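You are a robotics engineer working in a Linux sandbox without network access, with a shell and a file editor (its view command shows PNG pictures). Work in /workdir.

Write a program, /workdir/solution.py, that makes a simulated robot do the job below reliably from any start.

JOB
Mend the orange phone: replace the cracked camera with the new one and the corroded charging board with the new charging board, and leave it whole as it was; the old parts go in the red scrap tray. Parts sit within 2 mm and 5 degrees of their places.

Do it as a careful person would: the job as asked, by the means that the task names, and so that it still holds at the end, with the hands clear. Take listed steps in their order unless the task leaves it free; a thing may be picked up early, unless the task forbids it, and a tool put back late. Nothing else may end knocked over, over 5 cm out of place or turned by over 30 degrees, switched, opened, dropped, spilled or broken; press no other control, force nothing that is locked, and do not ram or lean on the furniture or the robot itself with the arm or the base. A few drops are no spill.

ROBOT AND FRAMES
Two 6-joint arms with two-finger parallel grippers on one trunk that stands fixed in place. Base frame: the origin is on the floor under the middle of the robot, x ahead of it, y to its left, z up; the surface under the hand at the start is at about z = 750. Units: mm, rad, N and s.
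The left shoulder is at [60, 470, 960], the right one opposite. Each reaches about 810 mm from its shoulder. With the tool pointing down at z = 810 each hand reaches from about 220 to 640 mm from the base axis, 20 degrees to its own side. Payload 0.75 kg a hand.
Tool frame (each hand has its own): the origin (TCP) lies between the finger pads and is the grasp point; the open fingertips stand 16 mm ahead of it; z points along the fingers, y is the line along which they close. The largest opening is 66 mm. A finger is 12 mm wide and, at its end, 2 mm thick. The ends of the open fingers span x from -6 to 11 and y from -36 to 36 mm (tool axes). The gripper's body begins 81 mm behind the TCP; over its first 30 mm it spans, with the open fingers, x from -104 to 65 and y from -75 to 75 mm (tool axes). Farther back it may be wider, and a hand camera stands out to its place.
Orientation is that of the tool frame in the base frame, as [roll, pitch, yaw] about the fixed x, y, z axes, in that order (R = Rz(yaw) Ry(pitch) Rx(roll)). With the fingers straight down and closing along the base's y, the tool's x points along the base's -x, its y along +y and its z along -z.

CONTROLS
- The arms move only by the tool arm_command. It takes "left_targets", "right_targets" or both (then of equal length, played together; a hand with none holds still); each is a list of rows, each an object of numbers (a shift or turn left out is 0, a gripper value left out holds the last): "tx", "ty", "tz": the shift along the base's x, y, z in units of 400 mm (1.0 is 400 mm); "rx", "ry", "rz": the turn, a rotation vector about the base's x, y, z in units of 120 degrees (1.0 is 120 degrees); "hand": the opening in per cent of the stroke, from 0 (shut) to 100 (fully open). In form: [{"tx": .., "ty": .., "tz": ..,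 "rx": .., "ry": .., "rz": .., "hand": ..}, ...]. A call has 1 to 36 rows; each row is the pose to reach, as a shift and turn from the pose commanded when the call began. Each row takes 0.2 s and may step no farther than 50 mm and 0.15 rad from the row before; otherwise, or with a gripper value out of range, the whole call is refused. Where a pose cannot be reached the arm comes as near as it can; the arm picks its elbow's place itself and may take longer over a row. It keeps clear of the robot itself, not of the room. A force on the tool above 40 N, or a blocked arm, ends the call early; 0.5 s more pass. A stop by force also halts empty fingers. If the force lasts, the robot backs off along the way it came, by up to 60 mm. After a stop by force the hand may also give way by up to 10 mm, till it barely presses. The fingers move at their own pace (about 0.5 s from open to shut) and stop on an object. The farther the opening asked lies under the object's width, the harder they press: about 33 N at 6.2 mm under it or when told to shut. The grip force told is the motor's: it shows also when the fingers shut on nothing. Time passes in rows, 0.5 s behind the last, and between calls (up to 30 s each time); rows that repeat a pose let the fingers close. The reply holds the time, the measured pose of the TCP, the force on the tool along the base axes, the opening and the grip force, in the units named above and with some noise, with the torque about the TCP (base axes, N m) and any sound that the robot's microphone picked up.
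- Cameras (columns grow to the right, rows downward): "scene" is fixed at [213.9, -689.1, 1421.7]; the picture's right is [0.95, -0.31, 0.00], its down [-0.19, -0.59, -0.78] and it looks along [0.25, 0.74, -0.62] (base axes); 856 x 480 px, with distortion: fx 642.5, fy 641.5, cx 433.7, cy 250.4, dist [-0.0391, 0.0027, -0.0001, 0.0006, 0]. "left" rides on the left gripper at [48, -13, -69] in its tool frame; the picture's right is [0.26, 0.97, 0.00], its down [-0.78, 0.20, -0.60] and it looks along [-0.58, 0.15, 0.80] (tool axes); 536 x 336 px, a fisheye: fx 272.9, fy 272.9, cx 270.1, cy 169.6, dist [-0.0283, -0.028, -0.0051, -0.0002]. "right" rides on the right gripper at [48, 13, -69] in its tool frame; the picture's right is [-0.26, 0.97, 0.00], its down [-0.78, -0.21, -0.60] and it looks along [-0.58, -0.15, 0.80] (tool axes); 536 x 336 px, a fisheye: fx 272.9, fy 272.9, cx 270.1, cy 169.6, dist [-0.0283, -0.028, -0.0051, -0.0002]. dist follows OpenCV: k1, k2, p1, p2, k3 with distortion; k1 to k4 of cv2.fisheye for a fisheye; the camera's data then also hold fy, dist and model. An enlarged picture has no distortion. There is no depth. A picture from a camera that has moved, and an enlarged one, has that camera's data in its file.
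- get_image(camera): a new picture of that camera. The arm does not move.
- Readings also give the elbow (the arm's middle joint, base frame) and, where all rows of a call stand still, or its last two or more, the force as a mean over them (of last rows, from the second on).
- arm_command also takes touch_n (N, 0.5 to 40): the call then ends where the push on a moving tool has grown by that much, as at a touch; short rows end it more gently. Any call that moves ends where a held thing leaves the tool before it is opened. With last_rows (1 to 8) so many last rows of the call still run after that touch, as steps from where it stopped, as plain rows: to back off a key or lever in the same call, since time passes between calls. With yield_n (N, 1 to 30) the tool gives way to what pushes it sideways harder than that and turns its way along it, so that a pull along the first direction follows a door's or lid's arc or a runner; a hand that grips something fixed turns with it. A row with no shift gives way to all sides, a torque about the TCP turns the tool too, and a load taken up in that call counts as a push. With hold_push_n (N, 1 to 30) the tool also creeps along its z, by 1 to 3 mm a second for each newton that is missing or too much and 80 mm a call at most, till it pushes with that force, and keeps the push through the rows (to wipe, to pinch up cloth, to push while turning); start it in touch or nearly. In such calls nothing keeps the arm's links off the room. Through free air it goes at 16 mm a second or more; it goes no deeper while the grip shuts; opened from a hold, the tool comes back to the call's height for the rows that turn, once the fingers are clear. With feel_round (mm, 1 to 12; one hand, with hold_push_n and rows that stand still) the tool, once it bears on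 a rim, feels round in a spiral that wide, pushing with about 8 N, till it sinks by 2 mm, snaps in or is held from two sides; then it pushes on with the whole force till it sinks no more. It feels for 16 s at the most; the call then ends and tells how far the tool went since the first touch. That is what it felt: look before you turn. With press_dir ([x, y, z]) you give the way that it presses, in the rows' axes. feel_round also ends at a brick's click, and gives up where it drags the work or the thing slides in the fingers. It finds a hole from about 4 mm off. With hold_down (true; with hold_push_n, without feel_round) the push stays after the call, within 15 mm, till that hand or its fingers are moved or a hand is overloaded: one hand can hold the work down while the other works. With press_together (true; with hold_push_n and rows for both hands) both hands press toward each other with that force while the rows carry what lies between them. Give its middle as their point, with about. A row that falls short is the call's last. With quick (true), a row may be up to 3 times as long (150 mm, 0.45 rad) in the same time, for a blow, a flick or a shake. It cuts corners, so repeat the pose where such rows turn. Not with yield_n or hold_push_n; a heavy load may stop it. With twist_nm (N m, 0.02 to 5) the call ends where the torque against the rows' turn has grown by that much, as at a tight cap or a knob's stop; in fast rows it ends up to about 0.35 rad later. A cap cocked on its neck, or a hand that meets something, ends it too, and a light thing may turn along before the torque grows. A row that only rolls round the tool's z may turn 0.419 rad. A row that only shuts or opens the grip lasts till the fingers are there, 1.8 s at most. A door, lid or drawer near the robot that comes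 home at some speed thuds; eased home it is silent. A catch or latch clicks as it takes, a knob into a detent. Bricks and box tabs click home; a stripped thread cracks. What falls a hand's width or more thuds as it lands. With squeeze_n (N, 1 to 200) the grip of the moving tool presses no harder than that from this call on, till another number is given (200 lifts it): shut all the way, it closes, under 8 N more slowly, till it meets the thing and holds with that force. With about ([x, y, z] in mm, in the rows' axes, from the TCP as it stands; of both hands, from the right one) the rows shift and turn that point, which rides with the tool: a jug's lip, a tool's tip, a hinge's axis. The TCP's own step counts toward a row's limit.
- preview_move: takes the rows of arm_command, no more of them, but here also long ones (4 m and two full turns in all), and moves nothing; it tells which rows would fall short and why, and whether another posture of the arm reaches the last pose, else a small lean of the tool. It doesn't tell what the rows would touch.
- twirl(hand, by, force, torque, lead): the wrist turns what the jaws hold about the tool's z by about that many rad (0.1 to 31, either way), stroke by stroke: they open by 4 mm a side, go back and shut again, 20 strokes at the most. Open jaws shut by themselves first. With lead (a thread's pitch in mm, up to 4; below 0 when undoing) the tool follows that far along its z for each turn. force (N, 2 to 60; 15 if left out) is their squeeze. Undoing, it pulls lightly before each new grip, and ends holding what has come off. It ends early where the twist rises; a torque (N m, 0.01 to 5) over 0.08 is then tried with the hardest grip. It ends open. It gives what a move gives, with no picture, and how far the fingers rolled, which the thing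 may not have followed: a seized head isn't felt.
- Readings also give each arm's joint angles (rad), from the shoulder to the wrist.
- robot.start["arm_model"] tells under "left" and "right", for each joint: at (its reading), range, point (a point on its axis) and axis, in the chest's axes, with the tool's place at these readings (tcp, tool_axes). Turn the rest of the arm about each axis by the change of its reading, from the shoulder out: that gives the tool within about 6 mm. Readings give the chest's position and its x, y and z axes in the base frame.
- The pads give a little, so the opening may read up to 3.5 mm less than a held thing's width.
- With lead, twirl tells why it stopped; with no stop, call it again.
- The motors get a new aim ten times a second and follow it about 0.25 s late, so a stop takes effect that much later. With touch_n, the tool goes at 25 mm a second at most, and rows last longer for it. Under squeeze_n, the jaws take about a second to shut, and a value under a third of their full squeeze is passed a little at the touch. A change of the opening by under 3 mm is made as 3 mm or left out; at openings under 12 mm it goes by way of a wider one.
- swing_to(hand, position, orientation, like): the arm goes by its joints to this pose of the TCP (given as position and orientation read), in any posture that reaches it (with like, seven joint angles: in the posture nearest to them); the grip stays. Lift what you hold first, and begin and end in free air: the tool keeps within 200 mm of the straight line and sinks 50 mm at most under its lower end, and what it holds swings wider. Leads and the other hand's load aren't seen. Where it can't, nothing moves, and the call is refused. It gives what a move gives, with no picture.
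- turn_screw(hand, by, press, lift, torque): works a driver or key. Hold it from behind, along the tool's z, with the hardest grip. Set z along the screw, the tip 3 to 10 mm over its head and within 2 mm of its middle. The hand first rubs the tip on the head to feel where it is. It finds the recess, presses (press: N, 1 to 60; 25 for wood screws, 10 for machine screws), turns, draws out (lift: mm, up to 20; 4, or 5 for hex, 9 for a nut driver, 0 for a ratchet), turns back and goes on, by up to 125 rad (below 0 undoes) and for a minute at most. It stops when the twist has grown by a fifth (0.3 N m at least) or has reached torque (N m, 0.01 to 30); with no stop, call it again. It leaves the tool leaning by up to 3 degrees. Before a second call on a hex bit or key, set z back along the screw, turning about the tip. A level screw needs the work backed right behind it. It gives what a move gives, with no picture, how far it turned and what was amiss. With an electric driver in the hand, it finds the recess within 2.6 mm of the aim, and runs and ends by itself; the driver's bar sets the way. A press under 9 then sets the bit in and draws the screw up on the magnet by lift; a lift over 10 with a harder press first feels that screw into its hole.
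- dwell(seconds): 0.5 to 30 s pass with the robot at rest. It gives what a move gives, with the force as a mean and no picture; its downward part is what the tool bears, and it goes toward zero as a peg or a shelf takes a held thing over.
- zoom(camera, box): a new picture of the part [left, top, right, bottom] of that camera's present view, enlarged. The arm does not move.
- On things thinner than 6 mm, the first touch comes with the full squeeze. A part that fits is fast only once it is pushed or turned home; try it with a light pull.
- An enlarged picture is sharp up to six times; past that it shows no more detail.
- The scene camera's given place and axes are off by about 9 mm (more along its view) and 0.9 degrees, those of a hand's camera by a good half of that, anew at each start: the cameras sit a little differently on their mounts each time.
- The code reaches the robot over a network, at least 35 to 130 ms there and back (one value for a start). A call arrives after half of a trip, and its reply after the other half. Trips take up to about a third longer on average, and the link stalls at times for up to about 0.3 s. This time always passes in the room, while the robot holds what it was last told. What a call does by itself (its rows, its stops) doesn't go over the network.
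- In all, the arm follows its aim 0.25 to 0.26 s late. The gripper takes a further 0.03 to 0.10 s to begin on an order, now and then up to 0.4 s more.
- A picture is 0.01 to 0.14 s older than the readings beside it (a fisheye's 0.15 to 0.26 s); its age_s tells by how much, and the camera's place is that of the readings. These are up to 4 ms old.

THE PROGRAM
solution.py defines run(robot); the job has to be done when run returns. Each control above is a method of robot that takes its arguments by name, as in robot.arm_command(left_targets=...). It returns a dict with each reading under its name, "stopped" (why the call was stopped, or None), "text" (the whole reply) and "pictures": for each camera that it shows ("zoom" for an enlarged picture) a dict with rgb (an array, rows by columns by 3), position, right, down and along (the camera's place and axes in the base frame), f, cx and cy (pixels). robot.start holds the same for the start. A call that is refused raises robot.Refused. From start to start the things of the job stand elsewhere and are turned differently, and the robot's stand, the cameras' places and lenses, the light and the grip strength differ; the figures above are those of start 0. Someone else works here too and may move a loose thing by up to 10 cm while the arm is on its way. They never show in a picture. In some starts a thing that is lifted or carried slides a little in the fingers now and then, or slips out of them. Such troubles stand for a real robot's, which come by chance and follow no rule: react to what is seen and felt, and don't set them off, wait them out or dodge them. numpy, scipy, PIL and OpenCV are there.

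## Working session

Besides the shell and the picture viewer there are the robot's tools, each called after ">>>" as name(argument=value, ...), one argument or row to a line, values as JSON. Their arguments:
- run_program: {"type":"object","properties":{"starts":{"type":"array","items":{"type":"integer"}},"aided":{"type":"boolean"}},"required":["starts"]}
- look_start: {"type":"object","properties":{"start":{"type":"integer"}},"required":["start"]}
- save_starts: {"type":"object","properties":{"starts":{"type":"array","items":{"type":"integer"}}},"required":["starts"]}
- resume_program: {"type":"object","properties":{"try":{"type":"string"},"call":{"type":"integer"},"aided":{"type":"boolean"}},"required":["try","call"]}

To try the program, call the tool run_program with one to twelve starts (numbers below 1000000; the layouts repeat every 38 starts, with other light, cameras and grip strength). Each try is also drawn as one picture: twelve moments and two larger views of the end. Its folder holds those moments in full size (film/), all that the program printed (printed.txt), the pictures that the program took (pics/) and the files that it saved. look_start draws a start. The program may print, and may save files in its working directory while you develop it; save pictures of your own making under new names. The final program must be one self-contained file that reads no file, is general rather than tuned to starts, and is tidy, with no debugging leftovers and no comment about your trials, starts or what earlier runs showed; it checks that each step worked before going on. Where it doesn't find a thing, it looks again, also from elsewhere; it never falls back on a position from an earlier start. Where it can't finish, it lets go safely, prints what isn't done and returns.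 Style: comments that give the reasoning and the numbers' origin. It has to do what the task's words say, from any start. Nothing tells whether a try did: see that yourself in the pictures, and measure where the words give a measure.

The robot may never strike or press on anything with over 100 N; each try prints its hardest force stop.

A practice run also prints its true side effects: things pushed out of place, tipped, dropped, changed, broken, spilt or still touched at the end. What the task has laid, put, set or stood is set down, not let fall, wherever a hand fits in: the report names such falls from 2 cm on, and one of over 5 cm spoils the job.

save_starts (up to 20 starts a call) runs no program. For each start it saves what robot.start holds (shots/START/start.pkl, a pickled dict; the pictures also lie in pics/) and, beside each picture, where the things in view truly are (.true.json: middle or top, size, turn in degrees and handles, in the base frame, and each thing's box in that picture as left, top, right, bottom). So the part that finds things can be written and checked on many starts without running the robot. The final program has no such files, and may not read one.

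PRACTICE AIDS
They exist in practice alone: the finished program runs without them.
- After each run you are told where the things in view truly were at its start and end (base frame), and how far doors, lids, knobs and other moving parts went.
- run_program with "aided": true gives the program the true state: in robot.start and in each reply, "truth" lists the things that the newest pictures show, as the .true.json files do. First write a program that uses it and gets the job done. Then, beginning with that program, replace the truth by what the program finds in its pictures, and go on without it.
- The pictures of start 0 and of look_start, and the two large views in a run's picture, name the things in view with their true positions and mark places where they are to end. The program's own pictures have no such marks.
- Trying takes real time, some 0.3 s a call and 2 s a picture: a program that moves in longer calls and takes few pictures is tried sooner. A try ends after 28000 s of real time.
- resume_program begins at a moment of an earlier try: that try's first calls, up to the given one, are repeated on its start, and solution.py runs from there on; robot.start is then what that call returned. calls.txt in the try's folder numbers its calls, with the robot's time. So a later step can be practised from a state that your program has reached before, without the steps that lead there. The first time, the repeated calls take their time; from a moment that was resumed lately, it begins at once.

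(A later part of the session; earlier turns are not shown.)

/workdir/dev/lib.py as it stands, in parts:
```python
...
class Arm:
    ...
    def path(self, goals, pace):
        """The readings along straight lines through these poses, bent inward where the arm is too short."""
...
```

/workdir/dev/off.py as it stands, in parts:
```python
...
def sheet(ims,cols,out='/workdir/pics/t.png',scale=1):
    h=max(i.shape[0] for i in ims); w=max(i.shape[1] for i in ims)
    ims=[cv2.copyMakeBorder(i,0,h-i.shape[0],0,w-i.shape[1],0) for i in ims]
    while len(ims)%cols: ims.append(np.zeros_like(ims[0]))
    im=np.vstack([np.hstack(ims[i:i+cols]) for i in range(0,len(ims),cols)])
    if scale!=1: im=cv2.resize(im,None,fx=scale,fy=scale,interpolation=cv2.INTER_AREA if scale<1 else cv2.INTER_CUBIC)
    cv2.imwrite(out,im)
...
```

>>> run_program(
  starts=[2053,2026,2027,2028,2029,2030,2031,2032,2033,2039,2042,2043],
  aided=false,
)

```text
start 2053: the program ran to its end; ended at 776 s after 481 calls; force stops 0; side effects: none; picture: runs/051_start2053/film.png
truly, at the start (base frame, mm): phone chassis middle [500.0, -144.0, 782.0], turned -90.0 degrees; new camera middle [451.0, 1.0, 764.0], turned -90.0 degrees; new charging board middle [389.0, 1.0, 763.0], turned -90.0 degrees; phone back middle [500.0, -144.0, 786.0], turned -90.0 degrees; red scrap tray top [565.0, -16.0, 754.0], turned 78.0 degrees; battery cell middle [375.0, -405.0, 763.0], turned -90.0 degrees; cleaning caddy middle [500.0, 197.0, 761.0], turned -90.0 degrees; battery cell middle [375.0, -439.0, 763.0], turned -90.0 degrees; scrap tray middle [565.0, -16.0, 760.0], turned 78.0 degrees; battery cell middle [375.0, -473.0, 763.0], turned -90.0 degrees; contact plate middle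 [490.0, -450.0, 762.0], turned -90.0 degrees; battery cell middle [375.0, -507.0, 763.0], turned -90.0 degrees; battery cell middle [375.0, -541.0, 763.0], turned -90.0 degrees; cell spacer middle [595.0, -450.0, 760.0], turned -90.0 degrees; battery cell middle [375.0, -575.0, 763.0], turned -90.0 degrees
truly, at the end (base frame, mm): phone chassis middle [500.0, -144.0, 782.0], turned -90.0 degrees; new camera middle [551.0, -127.0, 786.0], turned -90.0 degrees; new charging board middle [478.0, -144.0, 785.0], turned -90.0 degrees; phone back middle [500.0, -144.0, 786.0], turned -90.0 degrees; cracked camera middle [532.0, -29.0, 757.0], turned -45.0 degrees; corroded charging board middle [582.0, -12.0, 756.0], turned -60.0 degrees; red scrap tray top [565.0, -16.0, 754.0], turned 78.0 degrees; battery cell middle [375.0, -405.0, 763.0], turned -90.0 degrees; battery cell middle [375.0, -439.0, 763.0], turned -90.0 degrees; battery cell middle [375.0, -473.0, 763.0], turned -90.0 degrees; battery cell middle [375.0, -507.0, 763.0], turned -90.0 degrees; contact plate middle [490.0, -450.0, 762.0], turned -90.0 degrees; cleaning caddy middle [500.0, 197.0, 761.0], turned -90.0 degrees; battery cell middle [375.0, -541.0, 763.0], turned -90.0 degrees; polishing cloth middle [487.0, 489.0, 769.0], its own corners [[448.0, 489.0, 751.0], [506.0, 413.0, 751.0], [430.0, 514.0, 776.0], [505.0, 609.0, 751.0]], 23% lying open; battery cell middle [375.0, -575.0, 763.0], turned -90.0 degrees
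The phone is mended.

start 2026: the program ran to its end; ended at 854 s after 528 calls; force stops 0; side effects: none; picture: runs/051_start2026/film.png
truly, at the start (base frame, mm): phone chassis middle [500.0, -144.0, 782.0], turned -90.0 degrees; new camera middle [451.0, 1.0, 764.0], turned -90.0 degrees; new charging board middle [389.0, 1.0, 763.0], turned -90.0 degrees; phone back middle [500.0, -144.0, 786.0], turned -90.0 degrees; red scrap tray top [570.0, 1.0, 754.0], turned -90.0 degrees; battery cell middle [375.0, -405.0, 763.0], turned -90.0 degrees; battery cell middle [375.0, -439.0, 763.0], turned -90.0 degrees; contact plate middle [490.0, -450.0, 762.0], turned -90.0 degrees; battery cell middle [375.0, -473.0, 763.0], turned -90.0 degrees; battery cell middle [375.0, -507.0, 763.0], turned -90.0 degrees; battery cell middle [375.0, -541.0, 763.0], turned -90.0 degrees; cell spacer middle [595.0, -450.0, 760.0], turned -90.0 degrees; battery cell middle [375.0, -575.0, 763.0], turned -90.0 degrees; cleaning caddy middle [500.0, 197.0, 761.0], turned -90.0 degrees; scrap tray middle [570.0, 1.0, 760.0], turned -90.0 degrees; power bank foot middle [515.0, -615.0, 762.0], turned -90.0 degrees
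truly, at the end (base frame, mm): phone chassis middle [500.0, -144.0, 782.0], turned -90.0 degrees; new camera middle [551.0, -127.0, 786.0], turned -91.0 degrees; new charging board middle [478.0, -144.0, 785.0], turned -90.0 degrees; phone back middle [500.0, -144.0, 786.0], turned -89.0 degrees; cracked camera middle [537.0, -17.0, 757.0], turned -45.0 degrees; corroded charging board middle [560.0, -3.0, 756.0], turned -135.0 degrees; red scrap tray top [570.0, 1.0, 754.0], turned -90.0 degrees; battery cell middle [375.0, -405.0, 763.0], turned -90.0 degrees; battery cell middle [375.0, -439.0, 763.0], turned -90.0 degrees; battery cell middle [375.0, -473.0, 763.0], turned -90.0 degrees; battery cell middle [375.0, -507.0, 763.0], turned -90.0 degrees; contact plate middle [490.0, -450.0, 762.0], turned -90.0 degrees; cleaning caddy middle [500.0, 197.0, 761.0], turned -90.0 degrees; battery cell middle [375.0, -541.0, 763.0], turned -90.0 degrees; polishing cloth middle [487.0, 489.0, 769.0], its own corners [[448.0, 489.0, 751.0], [506.0, 413.0, 751.0], [430.0, 514.0, 776.0], [505.0, 609.0, 751.0]], 23% lying open; battery cell middle [375.0, -575.0, 763.0], turned -90.0 degrees
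The phone is mended.

start 2027: the program ran to its end; ended at 825 s after 518 calls; force stops 0; side effects: none; picture: runs/051_start2027/film.png
truly, at the start (base frame, mm): phone chassis middle [500.0, -144.0, 782.0], turned -90.0 degrees; new camera middle [451.0, 1.0, 764.0], turned -90.0 degrees; new charging board middle [389.0, 1.0, 763.0], turned -90.0 degrees; phone back middle [500.0, -144.0, 786.0], turned -90.0 degrees; red scrap tray top [570.0, 1.0, 754.0], turned -90.0 degrees; cleaning caddy middle [500.0, 197.0, 761.0], turned -90.0 degrees; battery cell middle [375.0, -405.0, 763.0], turned -90.0 degrees; battery cell middle [375.0, -439.0, 763.0], turned -90.0 degrees; scrap tray middle [570.0, 1.0, 760.0], turned -90.0 degrees; battery cell middle [375.0, -473.0, 763.0], turned -90.0 degrees; contact plate middle [490.0, -450.0, 762.0], turned -90.0 degrees; battery cell middle [375.0, -507.0, 763.0], turned -90.0 degrees; battery cell middle [375.0, -541.0, 763.0], turned -90.0 degrees; battery cell middle [375.0, -575.0, 763.0], turned -90.0 degrees; cell spacer middle [595.0, -450.0, 760.0], turned -90.0 degrees
truly, at the end (base frame, mm): phone chassis middle [500.0, -144.0, 782.0], turned -90.0 degrees; new charging board middle [478.0, -144.0, 785.0], turned -90.0 degrees; phone back middle [500.0, -144.0, 786.0], turned -90.0 degrees; cracked camera middle [535.0, -18.0, 757.0], turned -60.0 degrees; corroded charging board middle [566.0, -4.0, 756.0], turned -135.0 degrees; red scrap tray top [570.0, 1.0, 754.0], turned -90.0 degrees; battery cell middle [375.0, -405.0, 763.0], turned -90.0 degrees; battery cell middle [375.0, -439.0, 763.0], turned -90.0 degrees; battery cell middle [375.0, -473.0, 763.0],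 turned -90.0 degrees; battery cell middle [375.0, -507.0, 763.0], turned -90.0 degrees; cleaning caddy middle [500.0, 197.0, 761.0], turned -90.0 degrees; contact plate middle [490.0, -450.0, 762.0], turned -90.0 degrees; battery cell middle [375.0, -541.0, 763.0], turned -90.0 degrees; polishing cloth middle [487.0, 489.0, 769.0], its own corners [[448.0, 489.0, 751.0], [506.0, 413.0, 751.0], [430.0, 514.0, 776.0], [505.0, 609.0, 751.0]], 23% lying open; battery cell middle [375.0, -575.0, 763.0], turned -90.0 degrees; cell spacer middle [595.0, -450.0, 760.0], turned -90.0 degrees
The phone is mended.

start 2028: the program ran to its end; ended at 955 s after 591 calls; force stops 0; side effects: none; picture: runs/051_start2028/film.png
truly, at the start (base frame, mm): phone chassis middle [450.0, -94.0, 782.0], turned -90.0 degrees; new camera middle [401.0, 51.0, 764.0], turned -90.0 degrees; new charging board middle [339.0, 51.0, 763.0], turned -90.0 degrees; phone back middle [450.0, -94.0, 786.0], turned -90.0 degrees; red scrap tray top [520.0, 51.0, 754.0], turned -90.0 degrees; battery cell middle [325.0, -355.0, 763.0], turned -90.0 degrees; contact plate middle [440.0, -400.0, 762.0], turned -90.0 degrees; battery cell middle [325.0, -389.0, 763.0], turned -90.0 degrees; battery cell middle [325.0, -423.0, 763.0], turned -90.0 degrees; cleaning caddy middle [450.0, 247.0, 761.0], turned -90.0 degrees; cell spacer middle [545.0, -400.0, 760.0], turned -90.0 degrees; scrap tray middle [520.0, 51.0, 760.0], turned -90.0 degrees; battery cell middle [325.0, -457.0, 763.0], turned -90.0 degrees; battery cell middle [325.0, -491.0, 763.0], turned -90.0 degrees; battery cell middle [325.0, -525.0, 763.0], turned -90.0 degrees; leaflet middle [713.0, -88.0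, 883.0], turned -90.0 degrees
truly, at the end (base frame, mm): phone chassis middle [450.0, -94.0, 782.0], turned -90.0 degrees; new camera middle [501.0, -77.0, 786.0], turned -89.0 degrees; new charging board middle [428.0, -94.0, 785.0], turned -90.0 degrees; phone back middle [450.0, -94.0, 786.0], turned -90.0 degrees; cracked camera middle [491.0, 31.0, 757.0], turned -45.0 degrees; corroded charging board middle [530.0, 47.0, 756.0], turned -135.0 degrees; red scrap tray top [520.0, 51.0, 754.0], turned -90.0 degrees; battery cell middle [325.0, -355.0, 763.0], turned -90.0 degrees; battery cell middle [325.0, -389.0, 763.0], turned -90.0 degrees; battery cell middle [325.0, -423.0, 763.0], turned -90.0 degrees; battery cell middle [325.0, -457.0, 763.0], turned -90.0 degrees; contact plate middle [440.0, -400.0, 762.0], turned -90.0 degrees; cleaning caddy middle [450.0, 247.0, 761.0], turned -90.0 degrees; battery cell middle [325.0, -491.0, 763.0], turned -90.0 degrees; battery cell middle [325.0, -525.0, 763.0], turned -90.0 degrees; polishing cloth middle [437.0, 539.0, 769.0], its own corners [[398.0, 539.0, 751.0], [456.0, 463.0, 751.0], [380.0, 564.0, 776.0], [455.0, 659.0, 751.0]], 23% lying open
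Trying again: stopped in row 11 (right hand): the held thing left the tool; the commanded pose is now the measured one
Trying again: stopped in row 16 (right hand): the held thing left the tool; the commanded pose is now the measured one
The phone is mended.

start 2029: the program ran to its end; ended at 866 s after 535 calls; force stops 0; side effects: none; picture: runs/051_start2029/film.png
truly, at the start (base frame, mm): phone chassis middle [450.0, -94.0, 782.0], turned -90.0 degrees; new camera middle [401.0, 51.0, 764.0], turned -90.0 degrees; new charging board middle [339.0, 51.0, 763.0], turned -90.0 degrees; phone back middle [450.0, -94.0, 786.0], turned -90.0 degrees; cracked camera middle [501.0, -77.0, 786.0], turned -90.0 degrees; red scrap tray top [520.0, 51.0, 754.0], turned -90.0 degrees; cleaning caddy middle [450.0, 247.0, 761.0], turned -90.0 degrees; scrap tray middle [520.0, 51.0, 760.0], turned -90.0 degrees; battery cell middle [325.0, -355.0, 763.0], turned -90.0 degrees; battery cell middle [325.0, -389.0, 763.0], turned -90.0 degrees; battery cell middle [325.0, -423.0, 763.0], turned -90.0 degrees; contact plate middle [440.0, -400.0, 762.0], turned -90.0 degrees; battery cell middle [325.0, -457.0, 763.0], turned -90.0 degrees
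truly, at the end (base frame, mm): phone chassis middle [450.0, -94.0, 782.0], turned -90.0 degrees; new camera middle [501.0, -77.0, 786.0], turned -89.0 degrees; new charging board middle [428.0, -94.0, 785.0], turned -90.0 degrees; phone back middle [450.0, -94.0, 786.0], turned -90.0 degrees; cracked camera middle [491.0, 32.0, 757.0], turned -45.0 degrees; corroded charging board middle [529.0, 47.0, 756.0], turned -135.0 degrees; red scrap tray top [520.0, 51.0, 754.0], turned -90.0 degrees; battery cell middle [325.0, -355.0, 763.0], turned -90.0 degrees; battery cell middle [325.0, -389.0, 763.0], turned -90.0 degrees; battery cell middle [325.0, -423.0, 763.0], turned -90.0 degrees; battery cell middle [325.0, -457.0, 763.0], turned -90.0 degrees; contact plate middle [440.0, -400.0, 762.0], turned -90.0 degrees; cleaning caddy middle [450.0, 247.0, 761.0], turned -90.0 degrees; battery cell middle [325.0, -491.0, 763.0], turned -90.0 degrees; battery cell middle [325.0, -525.0, 763.0], turned -90.0 degrees; cell spacer middle [545.0, -400.0, 760.0], turned -90.0 degrees
The phone is mended.

start 2030: the program ran to its end; ended at 2374 s after 1509 calls; force stops 0; side effects: none; picture: runs/051_start2030/film.png
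truly, at the start (base frame, mm): phone chassis middle [450.0, -94.0, 782.0], turned -90.0 degrees; new camera middle [401.0, 51.0, 764.0], turned -90.0 degrees; new charging board middle [339.0, 51.0, 763.0], turned -90.0 degrees; phone back middle [450.0, -94.0, 786.0], turned -90.0 degrees; red scrap tray top [520.0, 51.0, 754.0], turned -90.0 degrees; battery cell middle [325.0, -355.0, 763.0], turned -90.0 degrees; scrap tray middle [520.0, 51.0, 760.0], turned -90.0 degrees; battery cell middle [325.0, -389.0, 763.0], turned -90.0 degrees; cleaning caddy middle [450.0, 247.0, 761.0], turned -90.0 degrees; contact plate middle [440.0, -400.0, 762.0], turned -90.0 degrees; battery cell middle [325.0, -423.0, 763.0], turned -90.0 degrees; battery cell middle [325.0, -457.0, 763.0], turned -90.0 degrees; cell spacer middle [545.0, -400.0, 760.0], turned -90.0 degrees; battery cell middle [325.0, -491.0, 763.0], turned -90.0 degrees; battery cell middle [325.0, -525.0, 763.0], turned -90.0 degrees
truly, at the end (base frame, mm): phone chassis middle [450.0, -94.0, 782.0], turned -90.0 degrees; new camera middle [499.0, -77.0, 786.0], turned 89.0 degrees; new charging board middle [339.0, 51.0, 763.0], turned -90.0 degrees; mainboard cover middle [492.0, -259.0, 753.0], turned -1.0 degrees; speaker housing middle [330.0, -138.0, 753.0], turned -60.0 degrees; slim battery middle [329.0, -214.0, 752.0], turned -90.0 degrees; phone back middle [450.0, -198.0, 753.0], turned -90.0 degrees; cracked camera middle [491.0, 32.0, 757.0], turned -45.0 degrees; corroded charging board middle [428.0, -94.0, 785.0], turned -90.0 degrees; red scrap tray top [520.0, 51.0, 754.0], turned -90.0 degrees; battery cell middle [325.0, -355.0, 763.0], turned -90.0 degrees; battery cell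 middle [325.0, -389.0, 763.0], turned -90.0 degrees; battery cell middle [325.0, -423.0, 763.0], turned -90.0 degrees; battery cell middle [325.0, -457.0, 763.0], turned -90.0 degrees; contact plate middle [440.0, -400.0, 762.0], turned -90.0 degrees; cleaning caddy middle [450.0, 247.0, 761.0], turned -90.0 degrees
Trying again: stopped in row 13 (right hand): the held thing left the tool; the commanded pose is now the measured one
Trying again: the new camera does not click in
Trying again: the new camera does not click in
Trying again: the new camera does not click in
Trying again: the new camera does not click in
Trying again: the new camera does not click in
Trying again: the new camera does not click in
Trying again: the new camera does not click in
Trying again: the new camera does not click in
Trying again: the new camera does not click in
Trying again: the right arm refused a move: row 3 steps farther than a row can; nothing moved
Trying again: the new camera has come to rest on something
Trying again: the fingers do not get round the new camera
Trying again: the new camera does not click in
Trying again: the new camera does not click in
Trying again: the new camera does not click in
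Stopped: the new camera could not be put in the phone. Not done: new camera in the phone; corroded charging board in the scrap tray; new charging board in the phone; mainboard cover in the phone; speaker housing in the phone; battery in the phone; phone back in the phone.

start 2031: the program ran to its end; ended at 909 s after 537 calls; force stops 0; side effects: none; picture: runs/051_start2031/film.png
truly, at the start (base frame, mm): phone chassis middle [450.0, -94.0, 782.0], turned -90.0 degrees; new camera middle [401.0, 51.0, 764.0], turned -90.0 degrees; new charging board middle [339.0, 51.0, 763.0], turned -90.0 degrees; phone back middle [450.0, -94.0, 786.0], turned -90.0 degrees; red scrap tray top [483.0, 50.0, 754.0], turned 10.0 degrees; battery cell middle [325.0, -355.0, 763.0], turned -90.0 degrees; battery cell middle [325.0, -389.0, 763.0], turned -90.0 degrees; contact plate middle [440.0, -400.0, 762.0], turned -90.0 degrees; battery cell middle [325.0, -423.0, 763.0], turned -90.0 degrees; battery cell middle [325.0, -457.0, 763.0], turned -90.0 degrees; cell spacer middle [545.0, -400.0, 760.0], turned -90.0 degrees; scrap tray middle [483.0, 50.0, 760.0], turned 10.0 degrees; battery cell middle [325.0, -491.0, 763.0], turned -90.0 degrees; cleaning caddy middle [450.0, 247.0, 761.0], turned -90.0 degrees; battery cell middle [325.0, -525.0, 763.0], turned -90.0 degrees; power bank foot middle [465.0, -565.0, 762.0], turned -90.0 degrees
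truly, at the end (base frame, mm): phone chassis middle [450.0, -94.0, 782.0], turned -90.0 degrees; new camera middle [501.0, -77.0, 786.0], turned -90.0 degrees; new charging board middle [428.0, -94.0, 785.0], turned -90.0 degrees; phone back middle [450.0, -94.0, 786.0], turned -90.0 degrees; cracked camera middle [465.0, 16.0, 757.0], turned -60.0 degrees; corroded charging board middle [487.0, 54.0, 756.0], turned -135.0 degrees; red scrap tray top [483.0, 50.0, 754.0], turned 10.0 degrees; battery cell middle [325.0, -355.0, 763.0], turned -90.0 degrees; battery cell middle [325.0, -389.0, 763.0], turned -90.0 degrees; battery cell middle [325.0, -423.0, 763.0], turned -90.0 degrees; battery cell middle [325.0, -457.0, 763.0], turned -90.0 degrees; contact plate middle [440.0, -400.0, 762.0], turned -90.0 degrees; cleaning caddy middle [450.0, 247.0, 761.0], turned -90.0 degrees; battery cell middle [325.0, -491.0, 763.0], turned -90.0 degrees; battery cell middle [325.0, -525.0, 763.0], turned -90.0 degrees; cell spacer middle [545.0, -400.0, 760.0], turned -90.0 degrees
The phone is mended.

start 2032: the program ran to its end; ended at 915 s after 564 calls; force stops 0; side effects: none; picture: runs/051_start2032/film.png
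truly, at the start (base frame, mm): phone chassis middle [450.0, -94.0, 782.0], turned -90.0 degrees; new camera middle [401.0, 51.0, 764.0], turned -90.0 degrees; new charging board middle [339.0, 51.0, 763.0], turned -90.0 degrees; phone back middle [450.0, -94.0, 786.0], turned -90.0 degrees; red scrap tray top [501.0, 53.0, 754.0], turned -66.0 degrees; battery cell middle [325.0, -355.0, 763.0], turned -90.0 degrees; cleaning caddy middle [450.0, 247.0, 761.0], turned -90.0 degrees; scrap tray middle [501.0, 53.0, 760.0], turned -66.0 degrees; battery cell middle [325.0, -389.0, 763.0], turned -90.0 degrees; battery cell middle [325.0, -423.0, 763.0], turned -90.0 degrees; contact plate middle [440.0, -400.0, 762.0], turned -90.0 degrees; battery cell middle [325.0, -457.0, 763.0], turned -90.0 degrees; battery cell middle [325.0, -491.0, 763.0], turned -90.0 degrees; cell spacer middle [545.0, -400.0, 760.0], turned -90.0 degrees; battery cell middle [325.0, -525.0, 763.0], turned -90.0 degrees
truly, at the end (base frame, mm): phone chassis middle [450.0, -94.0, 782.0], turned -90.0 degrees; new camera middle [501.0, -77.0, 786.0], turned -91.0 degrees; new charging board middle [428.0, -94.0, 785.0], turned -90.0 degrees; phone back middle [450.0, -94.0, 786.0], turned -90.0 degrees; cracked camera middle [472.0, 18.0, 757.0], turned -60.0 degrees; corroded charging board middle [511.0, 58.0, 756.0], turned -45.0 degrees; red scrap tray top [501.0, 53.0, 754.0], turned -66.0 degrees; battery cell middle [325.0, -355.0, 763.0], turned -90.0 degrees; battery cell middle [325.0, -389.0, 763.0], turned -90.0 degrees; battery cell middle [325.0, -423.0, 763.0], turned -90.0 degrees; battery cell middle [325.0, -457.0, 763.0], turned -90.0 degrees; contact plate middle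 [440.0, -400.0, 762.0], turned -90.0 degrees; cleaning caddy middle [450.0, 247.0, 761.0], turned -90.0 degrees; battery cell middle [325.0, -491.0, 763.0], turned -90.0 degrees; battery cell middle [325.0, -525.0, 763.0], turned -90.0 degrees; cell spacer middle [545.0, -400.0, 760.0], turned -90.0 degrees
Trying again: stopped in row 13 (right hand): the held thing left the tool; the commanded pose is now the measured one
Trying again: stopped in row 5 (right hand): the held thing left the tool; the commanded pose is now the measured one
Trying again: stopped in row 14 (right hand): the held thing left the tool; the commanded pose is now the measured one
The phone is mended.

start 2033: the program ran to its end; ended at 786 s after 477 calls; force stops 0; side effects: none; picture: runs/051_start2033/film.png
truly, at the start (base frame, mm): phone chassis middle [450.0, -94.0, 782.0], turned -90.0 degrees; new camera middle [401.0, 51.0, 764.0], turned -90.0 degrees; new charging board middle [336.0, 50.0, 763.0], turned -89.0 degrees; phone back middle [450.0, -94.0, 786.0], turned -90.0 degrees; red scrap tray top [498.0, 35.0, 754.0], turned -165.0 degrees; battery cell middle [325.0, -355.0, 763.0], turned -90.0 degrees; battery cell middle [325.0, -389.0, 763.0], turned -90.0 degrees; battery cell middle [325.0, -423.0, 763.0], turned -90.0 degrees; contact plate middle [440.0, -400.0, 762.0], turned -90.0 degrees; battery cell middle [325.0, -457.0, 763.0], turned -90.0 degrees; battery cell middle [325.0, -491.0, 763.0], turned -90.0 degrees; cell spacer middle [545.0, -400.0, 760.0], turned -90.0 degrees; battery cell middle [325.0, -525.0, 763.0], turned -90.0 degrees; scrap tray middle [498.0, 35.0, 760.0], turned -165.0 degrees; cleaning caddy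 middle [450.0, 247.0, 761.0], turned -90.0 degrees; power bank foot middle [465.0, -565.0, 762.0], turned -90.0 degrees
truly, at the end (base frame, mm): phone chassis middle [450.0, -94.0, 782.0], turned -90.0 degrees; new camera middle [501.0, -77.0, 786.0], turned -90.0 degrees; new charging board middle [428.0, -94.0, 785.0], turned -90.0 degrees; phone back middle [450.0, -94.0, 786.0], turned -90.0 degrees; cracked camera middle [478.0, -5.0, 757.0], turned -61.0 degrees; corroded charging board middle [506.0, 46.0, 756.0], turned -30.0 degrees; red scrap tray top [498.0, 35.0, 754.0], turned -165.0 degrees; battery cell middle [325.0, -355.0, 763.0], turned -90.0 degrees; battery cell middle [325.0, -389.0, 763.0], turned -90.0 degrees; battery cell middle [325.0, -423.0, 763.0], turned -90.0 degrees; battery cell middle [325.0, -457.0, 763.0], turned -90.0 degrees; contact plate middle [440.0, -400.0, 762.0], turned -90.0 degrees; cleaning caddy middle [450.0, 247.0, 761.0], turned -90.0 degrees; battery cell middle [325.0, -491.0, 763.0], turned -90.0 degrees; battery cell middle [325.0, -525.0, 763.0], turned -90.0 degrees; cell spacer middle [545.0, -400.0, 760.0], turned -90.0 degrees
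The phone is mended.

start 2039: the program ran to its end; ended at 797 s after 500 calls; force stops 0; side effects: none; picture: runs/051_start2039/film.png
truly, at the start (base frame, mm): phone chassis middle [500.0, -144.0, 782.0], turned -90.0 degrees; new camera middle [451.0, 1.0, 764.0], turned -90.0 degrees; new charging board middle [389.0, 1.0, 763.0], turned -90.0 degrees; phone back middle [500.0, -144.0, 786.0], turned -90.0 degrees; red scrap tray top [554.0, 5.0, 754.0], turned -109.0 degrees; battery cell middle [375.0, -405.0, 763.0], turned -90.0 degrees; battery cell middle [375.0, -439.0, 763.0], turned -90.0 degrees; battery cell middle [375.0, -473.0, 763.0], turned -90.0 degrees; contact plate middle [490.0, -450.0, 762.0], turned -90.0 degrees; cleaning caddy middle [500.0, 197.0, 761.0], turned -90.0 degrees; scrap tray middle [554.0, 5.0, 760.0], turned -109.0 degrees; battery cell middle [375.0, -507.0, 763.0], turned -90.0 degrees; battery cell middle [375.0, -541.0, 763.0], turned -90.0 degrees; cell spacer middle [595.0, -450.0, 760.0], turned -90.0 degrees
truly, at the end (base frame, mm): new camera middle [551.0, -127.0, 786.0], turned -90.0 degrees; new charging board middle [478.0, -144.0, 785.0], turned -90.0 degrees; phone back middle [500.0, -144.0, 786.0], turned -90.0 degrees; cracked camera middle [514.0, -10.0, 757.0], turned -45.0 degrees; corroded charging board middle [564.0, 6.0, 756.0], turned -60.0 degrees; red scrap tray top [554.0, 5.0, 754.0], turned -109.0 degrees; battery cell middle [375.0, -405.0, 763.0], turned -90.0 degrees; battery cell middle [375.0, -439.0, 763.0], turned -90.0 degrees; battery cell middle [375.0, -473.0, 763.0], turned -90.0 degrees; battery cell middle [375.0, -507.0, 763.0], turned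 -90.0 degrees; cleaning caddy middle [500.0, 197.0, 761.0], turned -90.0 degrees; contact plate middle [490.0, -450.0, 762.0], turned -90.0 degrees; battery cell middle [375.0, -541.0, 763.0], turned -90.0 degrees; polishing cloth middle [487.0, 489.0, 769.0], its own corners [[448.0, 489.0, 751.0], [506.0, 413.0, 751.0], [430.0, 514.0, 776.0], [505.0, 609.0, 751.0]], 23% lying open; battery cell middle [375.0, -575.0, 763.0], turned -90.0 degrees; cell spacer middle [595.0, -450.0, 760.0], turned -90.0 degrees
The phone is mended.

start 2042: the program ran to its end; ended at 936 s after 576 calls; force stops 0; side effects: none; picture: runs/051_start2042/film.png
truly, at the start (base frame, mm): phone chassis middle [450.0, -94.0, 782.0], turned -90.0 degrees; new camera middle [401.0, 51.0, 764.0], turned -90.0 degrees; new charging board middle [339.0, 51.0, 763.0], turned -90.0 degrees; phone back middle [450.0, -94.0, 786.0], turned -90.0 degrees; red scrap tray top [553.0, 21.0, 754.0], turned 160.0 degrees; cleaning caddy middle [450.0, 247.0, 761.0], turned -90.0 degrees; scrap tray middle [553.0, 21.0, 760.0], turned 160.0 degrees; battery cell middle [325.0, -355.0, 763.0], turned -90.0 degrees; battery cell middle [325.0, -389.0, 763.0], turned -90.0 degrees; battery cell middle [325.0, -423.0, 763.0], turned -90.0 degrees; contact plate middle [440.0, -400.0, 762.0], turned -90.0 degrees; battery cell middle [325.0, -457.0, 763.0], turned -90.0 degrees; battery cell middle [325.0, -491.0, 763.0], turned -90.0 degrees
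truly, at the end (base frame, mm): phone chassis middle [450.0, -94.0, 782.0], turned -90.0 degrees; new camera middle [501.0, -77.0, 786.0], turned -90.0 degrees; new charging board middle [428.0, -94.0, 785.0], turned -90.0 degrees; mainboard cover middle [496.0, -94.0, 786.0], turned -90.0 degrees; phone back middle [450.0, -94.0, 786.0], turned -90.0 degrees; cracked camera middle [523.0, -3.0, 757.0], turned -45.0 degrees; corroded charging board middle [561.0, 28.0, 756.0], turned -120.0 degrees; red scrap tray top [553.0, 21.0, 754.0], turned 160.0 degrees; battery cell middle [325.0, -355.0, 763.0], turned -90.0 degrees; battery cell middle [325.0, -389.0, 763.0], turned -90.0 degrees; battery cell middle [325.0, -423.0, 763.0], turned -90.0 degrees; battery cell middle [325.0, -457.0, 763.0], turned -90.0 degrees; contact plate middle [440.0, -400.0, 762.0], turned -90.0 degrees; cleaning caddy middle [450.0, 247.0, 761.0], turned -90.0 degrees; battery cell middle [325.0, -491.0, 763.0], turned -90.0 degrees; battery cell middle [325.0, -525.0, 763.0], turned -90.0 degrees
Trying again: stopped in row 17 (right hand): the held thing left the tool; the commanded pose is now the measured one
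Trying again: stopped in row 8 (left hand): the held thing left the tool; the commanded pose is now the measured one
The phone is mended.

start 2043: the program ran to its end; ended at 816 s after 509 calls; force stops 0; side effects: none; picture: runs/051_start2043/film.png
truly, at the start (base frame, mm): phone chassis middle [500.0, -144.0, 782.0], turned -90.0 degrees; new camera middle [451.0, 1.0, 764.0], turned -90.0 degrees; new charging board middle [389.0, 1.0, 763.0], turned -90.0 degrees; phone back middle [500.0, -144.0, 786.0], turned -90.0 degrees; red scrap tray top [587.0, -5.0, 754.0], turned 17.0 degrees; battery cell middle [375.0, -405.0, 763.0], turned -90.0 degrees; cleaning caddy middle [500.0, 197.0, 761.0], turned -90.0 degrees; battery cell middle [375.0, -439.0, 763.0], turned -90.0 degrees; battery cell middle [375.0, -473.0, 763.0], turned -90.0 degrees; battery cell middle [375.0, -507.0, 763.0], turned -90.0 degrees; contact plate middle [490.0, -450.0, 762.0], turned -90.0 degrees; scrap tray middle [587.0, -5.0, 760.0], turned 17.0 degrees; battery cell middle [375.0, -541.0, 763.0], turned -90.0 degrees; battery cell middle [375.0, -575.0, 763.0], turned -90.0 degrees; cell spacer middle [595.0, -450.0, 760.0], turned -90.0 degrees; power bank foot middle [515.0, -615.0, 762.0], turned -90.0 degrees
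truly, at the end (base frame, mm): phone chassis middle [500.0, -144.0, 782.0], turned -90.0 degrees; new camera middle [551.0, -127.0, 786.0], turned -90.0 degrees; new charging board middle [478.0, -144.0, 785.0], turned -90.0 degrees; mainboard cover middle [546.0, -144.0, 786.0], turned -90.0 degrees; phone back middle [500.0, -144.0, 786.0], turned -90.0 degrees; cracked camera middle [573.0, -41.0, 757.0], turned -60.0 degrees; corroded charging board middle [594.0, -15.0, 759.0], turned -64.0 degrees; red scrap tray top [587.0, -5.0, 754.0], turned 17.0 degrees; battery cell middle [375.0, -405.0, 763.0], turned -90.0 degrees; battery cell middle [375.0, -439.0, 763.0], turned -90.0 degrees; battery cell middle [375.0, -473.0, 763.0], turned -90.0 degrees; battery cell middle [375.0, -507.0, 763.0], turned -90.0 degrees; contact plate middle [490.0, -450.0, 762.0], turned -90.0 degrees; cleaning caddy middle [500.0, 197.0, 761.0], turned -90.0 degrees; battery cell middle [375.0, -541.0, 763.0], turned -90.0 degrees; polishing cloth middle [487.0, 489.0, 769.0], its own corners [[448.0, 489.0, 751.0], [506.0, 413.0, 751.0], [430.0, 514.0, 776.0], [505.0, 609.0, 751.0]], 23% lying open
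Trying again: the fingers have missed the new camera
The phone is mended.
```

```bash
cd /workdir && cat > /tmp/v.py <<'E'
import cv2,glob,numpy as np,sys
sys.path.insert(0,'/workdir/dev')
from off import sheet
run=sys.argv[1]; a,b=int(sys.argv[2]),int(sys.argv[3]); step=int(sys.argv[4]) if len(sys.argv)>4 else 1
fs=sorted(glob.glob(f'/workdir/runs/{run}/pics/*_zoom.png'),key=lambda f:int(f.split('/')[-1].split('_')[0]))
num=lambda f:int(f.split('/')[-1].split('_')[0])
ns={num(f) for f in fs}
ims=[]
for f in fs:
    n=num(f)
    if a<=n<=b and n-1 in ns and n+1 not in ns:
        im=cv2.imread(f); cv2.putText(im,str(n),(4,28),0,1,(0,255,0),2); ims.append(im)
ims=ims[::step]; print(len(ims))
sheet(ims[:24],6,scale=.48)
E
python3 /tmp/v.py 051_start2030 175 330
```

```text
23
```

View /workdir/pics/t.png

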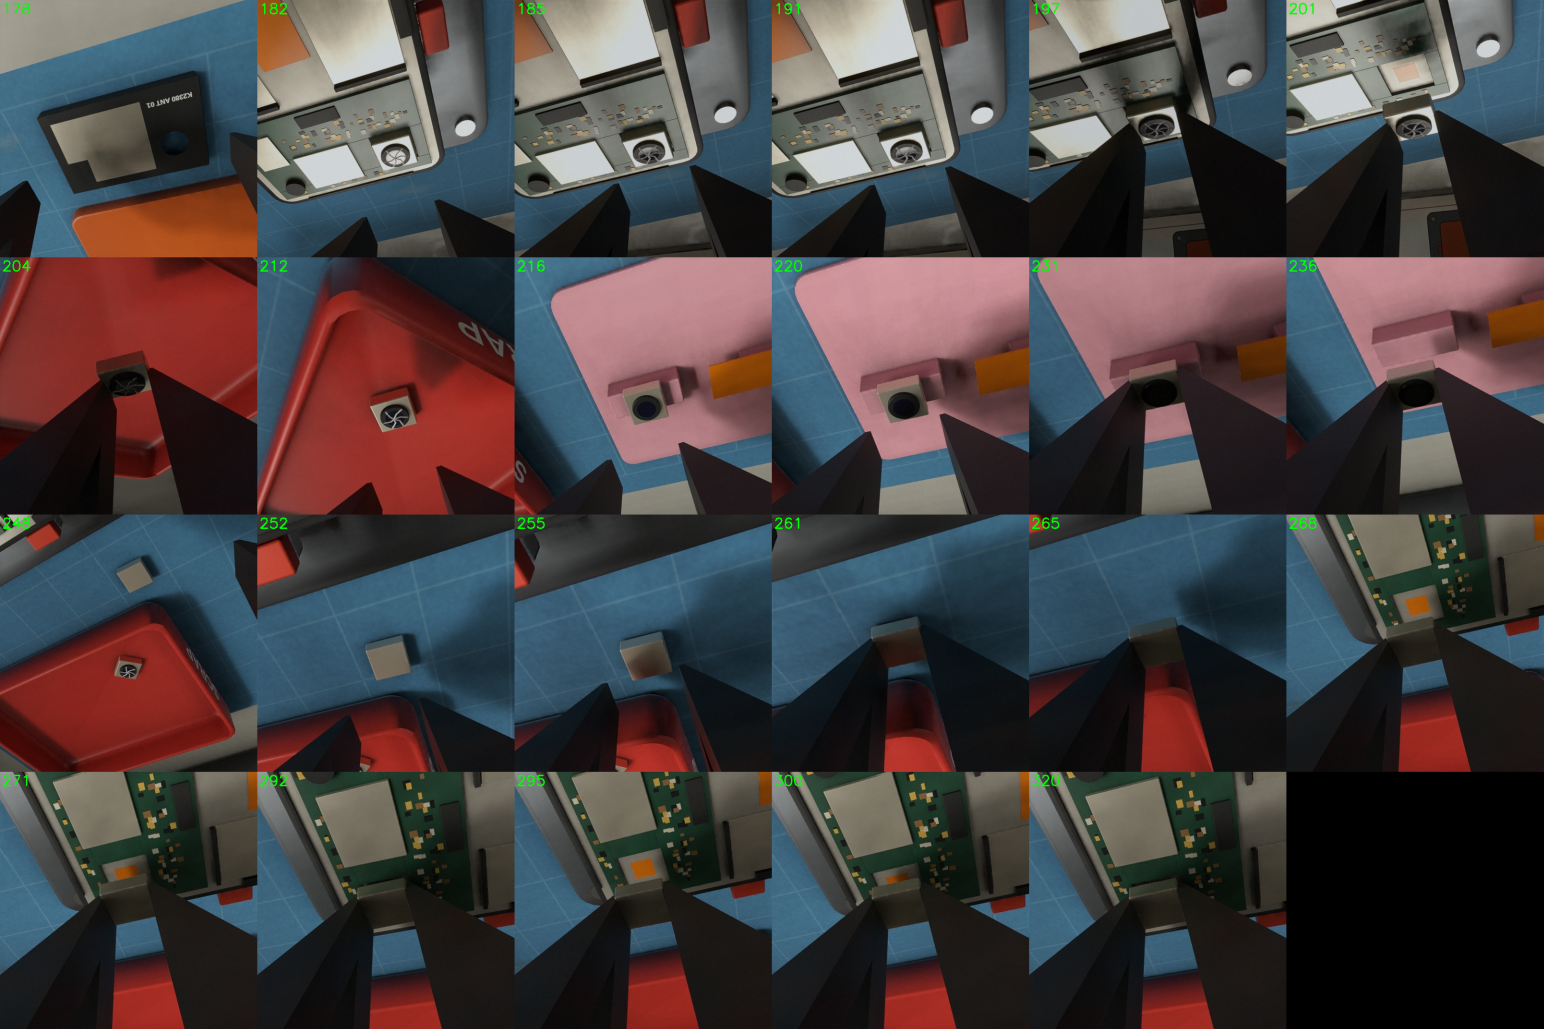

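```bash
cd /workdir && cat dev/harness.py | cut -c1-220 && cat dev/drops3.py | cut -c1-200 && sed -n 72,95p src/c_xmodel.py && grep -n "def sample" -A12 src/c_vision.py && grep -n "def tone" -A6 src/c_vision.py
```

```text
# ---- development harness
import pickle, time, sys, traceback, io, base64, zlib
np.set_printoptions(precision=2, suppress=True, linewidth=200)
LIMIT = [2500]; LOG = []; OUT = open('out.txt', 'w'); CALLS = [0]; T0 = time.time(); JOB = []; TRUTH = {}; STATE = None
class Rec:
    def __init__(s, robot):
        s._r = robot; s.start = robot.start; s.Refused = robot.Refused
        for t in robot.start.get('truth') or []: TRUTH[t['name']] = t
    def __getattr__(s, n):
        if n.startswith('__'): raise AttributeError(n)
        f = getattr(s._r, n)
        def g(**kw):
            if CALLS[0] > LIMIT[0]: raise KeyError('limit')
            r = f(**kw); CALLS[0] += 1
            k = dict(r)
            if k.get('pictures'):
                k['pictures'] = {c: dict(p, rgb=cv2.imencode('.jpg', p['rgb'], [cv2.IMWRITE_JPEG_QUALITY, 97, cv2.IMWRITE_JPEG_SAMPLING_FACTOR, cv2.IMWRITE_JPEG_SAMPLING_FACTOR_444])[1].tobytes()) for c, p in k['pictures
                r['pictures'][list(r['pictures'])[0]]['call'] = CALLS[0]
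                for t in r.get('truth') or []:
                    if 'centre' in t and t['name'] in TRUTH and t['name'] != 'battery cell' and norm(np.subtract(t['centre'], TRUTH[t['name']]['centre'])) > 6 and not (JOB and JOB[0].load and JOB[0].load.name in t['name'
                        say('   TRUTH moved', t['name'], TRUTH[t['name']]['centre'], '->', t['centre'], t['yaw'], t['tilt'])
                    TRUTH[t['name']] = dict(t, free=not (JOB and JOB[0].load and JOB[0].load.name in t['name']))
            LOG.append((n, kw, k))
            extra = [l for l in r.get('text', '').split('\n') if l.startswith('heard') or n not in ('zoom', 'get_image') and not l.startswith(('left_', 'right_', 'chest', 'clock', 'right joints', 'left joints', 'stops so
            if extra or r.get('stopped'): say('   TEXT', extra or r.get('stopped'))
            return r
        return g
def say(*a): print('[%d]' % CALLS[0], *a, file=OUT, flush=True)
_View = View.__init__
def _vinit(s, picture): _View(s, picture); s.call = picture.get('call', 0)
View.__init__ = _vinit
def rel(part, place):
    ph = JOB[0].phone if JOB and JOB[0].phone is not None else np.eye(4); p = inv(ph) @ place; f = carry(p, part.shape.foot)
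    s = '%s %s yaw %.1f tilt %.1f' % (part.name, f, yaw_of(p) / DEG, tilt_of(p) / DEG)
    if norm(f - part.shape.foot) < 16: s += ' off %s' % (f - part.shape.foot)
    t, c = TRUTH.get(part.name.replace('battery', 'slim battery')), TRUTH.get('phone chassis')
    if t and c: s += ' |true %s %.0f %.0f' % (np.r_[np.subtract(t['centre'], c['centre'])[:2], t['foot_top_z'][0] - 750].round(0), t['yaw'] + 90, t['tilt'])
    return s
def note(kind, *a):
    if kind == 'fit': pass
    elif kind == 'follow': LOG.append(('follow', CALLS[0], a))
    elif kind == 'settle': say('      settle', a[0], a[1][:3], a[1][3:] / DEG)
    elif kind == 'view': LOG.append(('view', a[0].call, a[0].pose.copy(), *a[1:]))
    elif kind == 'checkpoint': JOB[:] = [a[0]]; checkpoint(*a)
    elif kind in ('spot', 'inspected', 'see', 'load', 'sunk'):
        LOG.append(('part', CALLS[0], kind, a[0].name, a[1].copy(), a[2], [(s.name, p.copy()) for s, p in JOB[0].scene(a[0])] if JOB else []))
        say(kind, rel(a[0], a[1]), *(['%.2f' % x if np.isscalar(x) else np.r_[x[:3], x[3:] / DEG] for x in a[2:]]))
    elif kind == 'plan': say('PLAN', a[1], a[2], 'grip', a[3].frame[:2, 3], round(yaw_of(a[3].frame) / DEG), 'lean %.0f' % (np.arccos(-a[3].tool[2, 2]) / DEG), rel(a[0], a[4]).split('|')[0], '%.1f' % a[5])
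    elif kind == 'down': say('   down', a[0][:3], a[0][3:] / DEG)
    elif kind == 'phone': say(kind, a[0][:3, 3], yaw_of(a[0]) / DEG, a[1])
    else: say(kind, *a)
class _P(pickle.Pickler):
    def persistent_id(s, o):
        if isinstance(o, Rec): return 'robot'
        if isinstance(o, Shape): return 'shape ' + o.name
        if isinstance(o, type) and o.__name__ in ('Hand', 'Job', 'Part', 'Grip'): return 'class ' + o.__name__
def checkpoint(job, name):
    b = io.BytesIO(); _P(b).dump((job, name, TRUTH)); open('ck_%d.pkl' % CALLS[0], 'wb').write(b.getvalue())
    say('==== STEP', name, *((job.steps()[-name][0].name, job.steps()[-name][1]) if name else ('review',)), 'real %.0f' % (time.time() - T0))
def restore(blob, robot):
    class U(pickle.Unpickler):
        def persistent_load(s, p): return robot if p == 'robot' else SHAPES[p[6:]] if p.startswith('shape') else globals()[p[6:]]
    job, left, truth = U(io.BytesIO(zlib.decompress(base64.b64decode(blob)))).load(); TRUTH.update(truth); JOB[:] = [job]
    global Hand
    keep, Hand = Hand, lambda *a: None
    fresh = object.__new__(Job); _init(fresh, robot); Hand = keep
    for old, new in zip(job.parts, fresh.parts):
        old.__dict__.update({k: v for k, v in new.__dict__.items() if k not in ('place', 'sure') and (k in ('grips', 'least', 'shape') or k not in old.__dict__)})
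    for k, v in fresh.__dict__.items(): job.__dict__.setdefault(k, v)
    return job, left
_init = Job.__init__
def _jinit(s, robot): _init(s, robot); JOB[:] = [s]
Job.__init__ = _jinit
def experiment(robot):
    if STATE is None: return main(robot)
    job, left = restore(STATE, robot); steps = job.steps()[12 - left:] if len(job.steps()) == 12 else job.steps()[-left:]
    Job.__new__ = lambda cls, robot: job; Job.__init__ = lambda s, r: None; Job.survey = lambda s: None
    full = Job.steps; first = [True]
    Job.steps = lambda s: steps if first and first.pop() else full(s)
    main(robot)
def run(robot):
    robot = Rec(robot)
    try: experiment(robot)
    except Exception as e:
        say(traceback.format_exc()); print('EXC', repr(e))
    finally:
        pickle.dump(LOG, open('log.pkl', 'wb')); say('real time %.0f' % (time.time() - T0))


# ---- experiment: let go of loads beside the phone, to practise the recovery
_rng = np.random.default_rng()
_follow = Arm.follow; _travel = Job.travel; ARMED = [False]; DROPS = [0]; LIMIT[0] = 1200
CHANCE = {BOARD: 0.35, BACK: 0.25, CAMERA: 0.25, BATTERY: 0.35, SPEAKER: 0.45, COVER: 0.35}
def _jtravel(s, goal, opening=None):
    ARMED[0] = s.load is not None and DROPS[0] < 5 and _rng.random() < CHANCE[s.load.shape]
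    try: _travel(s, goal, opening)
    finally: ARMED[0] = False
def _afollow(s, path, opening=None, free=True, least=IDLE):
    if ARMED[0] and len(path) > 3:
        ARMED[0] = False; job = JOB[0]; part = job.load; opts = []
        for k in range(2, len(path)):
            for u in (0.25, 0.5, 0.75, 1):
                q = path[k - 1] + u * (path[k] - path[k - 1]); place = inv(job.phone) @ s.truly(q)[0] @ job.hold
                mid = carry(place, part.shape.foot)
                w = norm(s.truly(path[k])[0][:2, 3] - s.truly(path[k - 1])[0][:2, 3]) * (0.5 + (28 < abs(mid[1]) < 86 and abs(mid[0]) < 105))
                opts.append((w, k, q))
        w = np.array([o[0] for o in opts])
        if w.sum() > 0:
            _, k, q = opts[_rng.choice(len(w), p=w / w.sum())]; DROPS[0] += 1
            _follow(s, path[:k] + [q], opening, free, least)
            job.scene(); say('DROP', job.load.name, job.load.middle - job.phone[:3, 3], 'yaw %.0f' % (yaw_of(job.load.place) / DEG))
            s.fingers(min(STROKE, s.opening + 6)); s.fingers(0)
            raise Mishap('dropped on purpose')
    _follow(s, path, opening, free, least)
Job.travel = _jtravel; Arm.follow = _afollow
    block((-85, 85), (-51, 51), (0, 8), GREY, 6),  # its plate
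    block((-67, 67), (-32, 32), (31.6, 32.3), DARK, 8),  # the phone's screen, face down
    *mirrored(*mirrored(block((17, 27), (32.4, 38.2), (31.6, 32), RED),  # four jaws and four screws
                        block((17, 27), (32, 39), (8, 29), None),
                        disc(78, 44, 5, (8, 9), None)), axis=0),
    blunt=1, pitch=1.5)
CHASSIS = Shape(
    "chassis",
    block((-65, 65), (-30, 30), (32.6, 32.7), STEEL, 6),
    *mirrored(block((-62.1, -61.1), (8, 24), (32.7, 33.5), DARK),  # the ribs between the seats
              block((-41.4, -39.8), (8, 24), (32.7, 33.4), DARK),
              block((-60.9, -41.8), (24.3, 27), (32.7, 33.4), DARK),
              block((-37.7, -36.2), (8, 27), (32.7, 33.4), DARK),
              block((26.2, 27.7), (8, 27), (32.7, 33.4), DARK),
              block((-30, 20), (27.3, 31), (32.7, 33.2), DARK)),
    *mirrored(block((64.4, 66), (-20, 20), (32.7, 33.2), DARK), axis=0),
    block((30, 44.8), (-27, 27), (32.7, 33.5), GREEN),  # the mainboard, round the camera's seat
    block((57.3, 62), (-27, 27), (32.7, 33.5), GREEN),
    block((40, 60), (-27, 10.7), (32.7, 33.5), GREEN),
    block((40, 60), (23.3, 27), (32.7, 33.5), GREEN),
    block((44, 59), (-14, 4), (33.5, 34.8), STEEL),  # its shields and its socket
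    block((34, 46), (-25, -16), (33.5, 34.6), STEEL),
    block((31, 35), (-6, 6), (33.5, 34.2), DARK),
    pitch=1.5)
31:    def sample(self, pixels):
32-        pixels = pixels.astype(np.float32)
33-        return cv2.remap(self.soft, pixels[..., 0], pixels[..., 1], cv2.INTER_CUBIC,
34-                         borderMode=cv2.BORDER_REPLICATE)
35-
36-    def without(self, things):
37-        """The picture with a border of one pixel; that and what these (shape, pose) hide is NaN."""
38-        picture = np.pad(self.soft, ((1, 1), (1, 1), (0, 0)), constant_values=np.nan)
39-        for shape, place in things:
40-            for corners in shape.blocks:
41-                outline = np.clip(self.pixels(carry(inv(self.pose) @ place, corners)) + 1, -1e4, 1e4)
42-                cv2.fillConvexPoly(picture, cv2.convexHull(np.rint(outline).astype(np.int32)), (np.nan,) * 3)
43-        return picture
5:def tone(rgb):
6-    """Colours on a scale on which an edge is about as strong in shade as in light."""
7-    return np.log(np.asarray(rgb, np.float32) + 25)
8-
9-
10-class View:
11-    """An enlarged picture (a pinhole view) and, once it is known, the camera's pose."""
```

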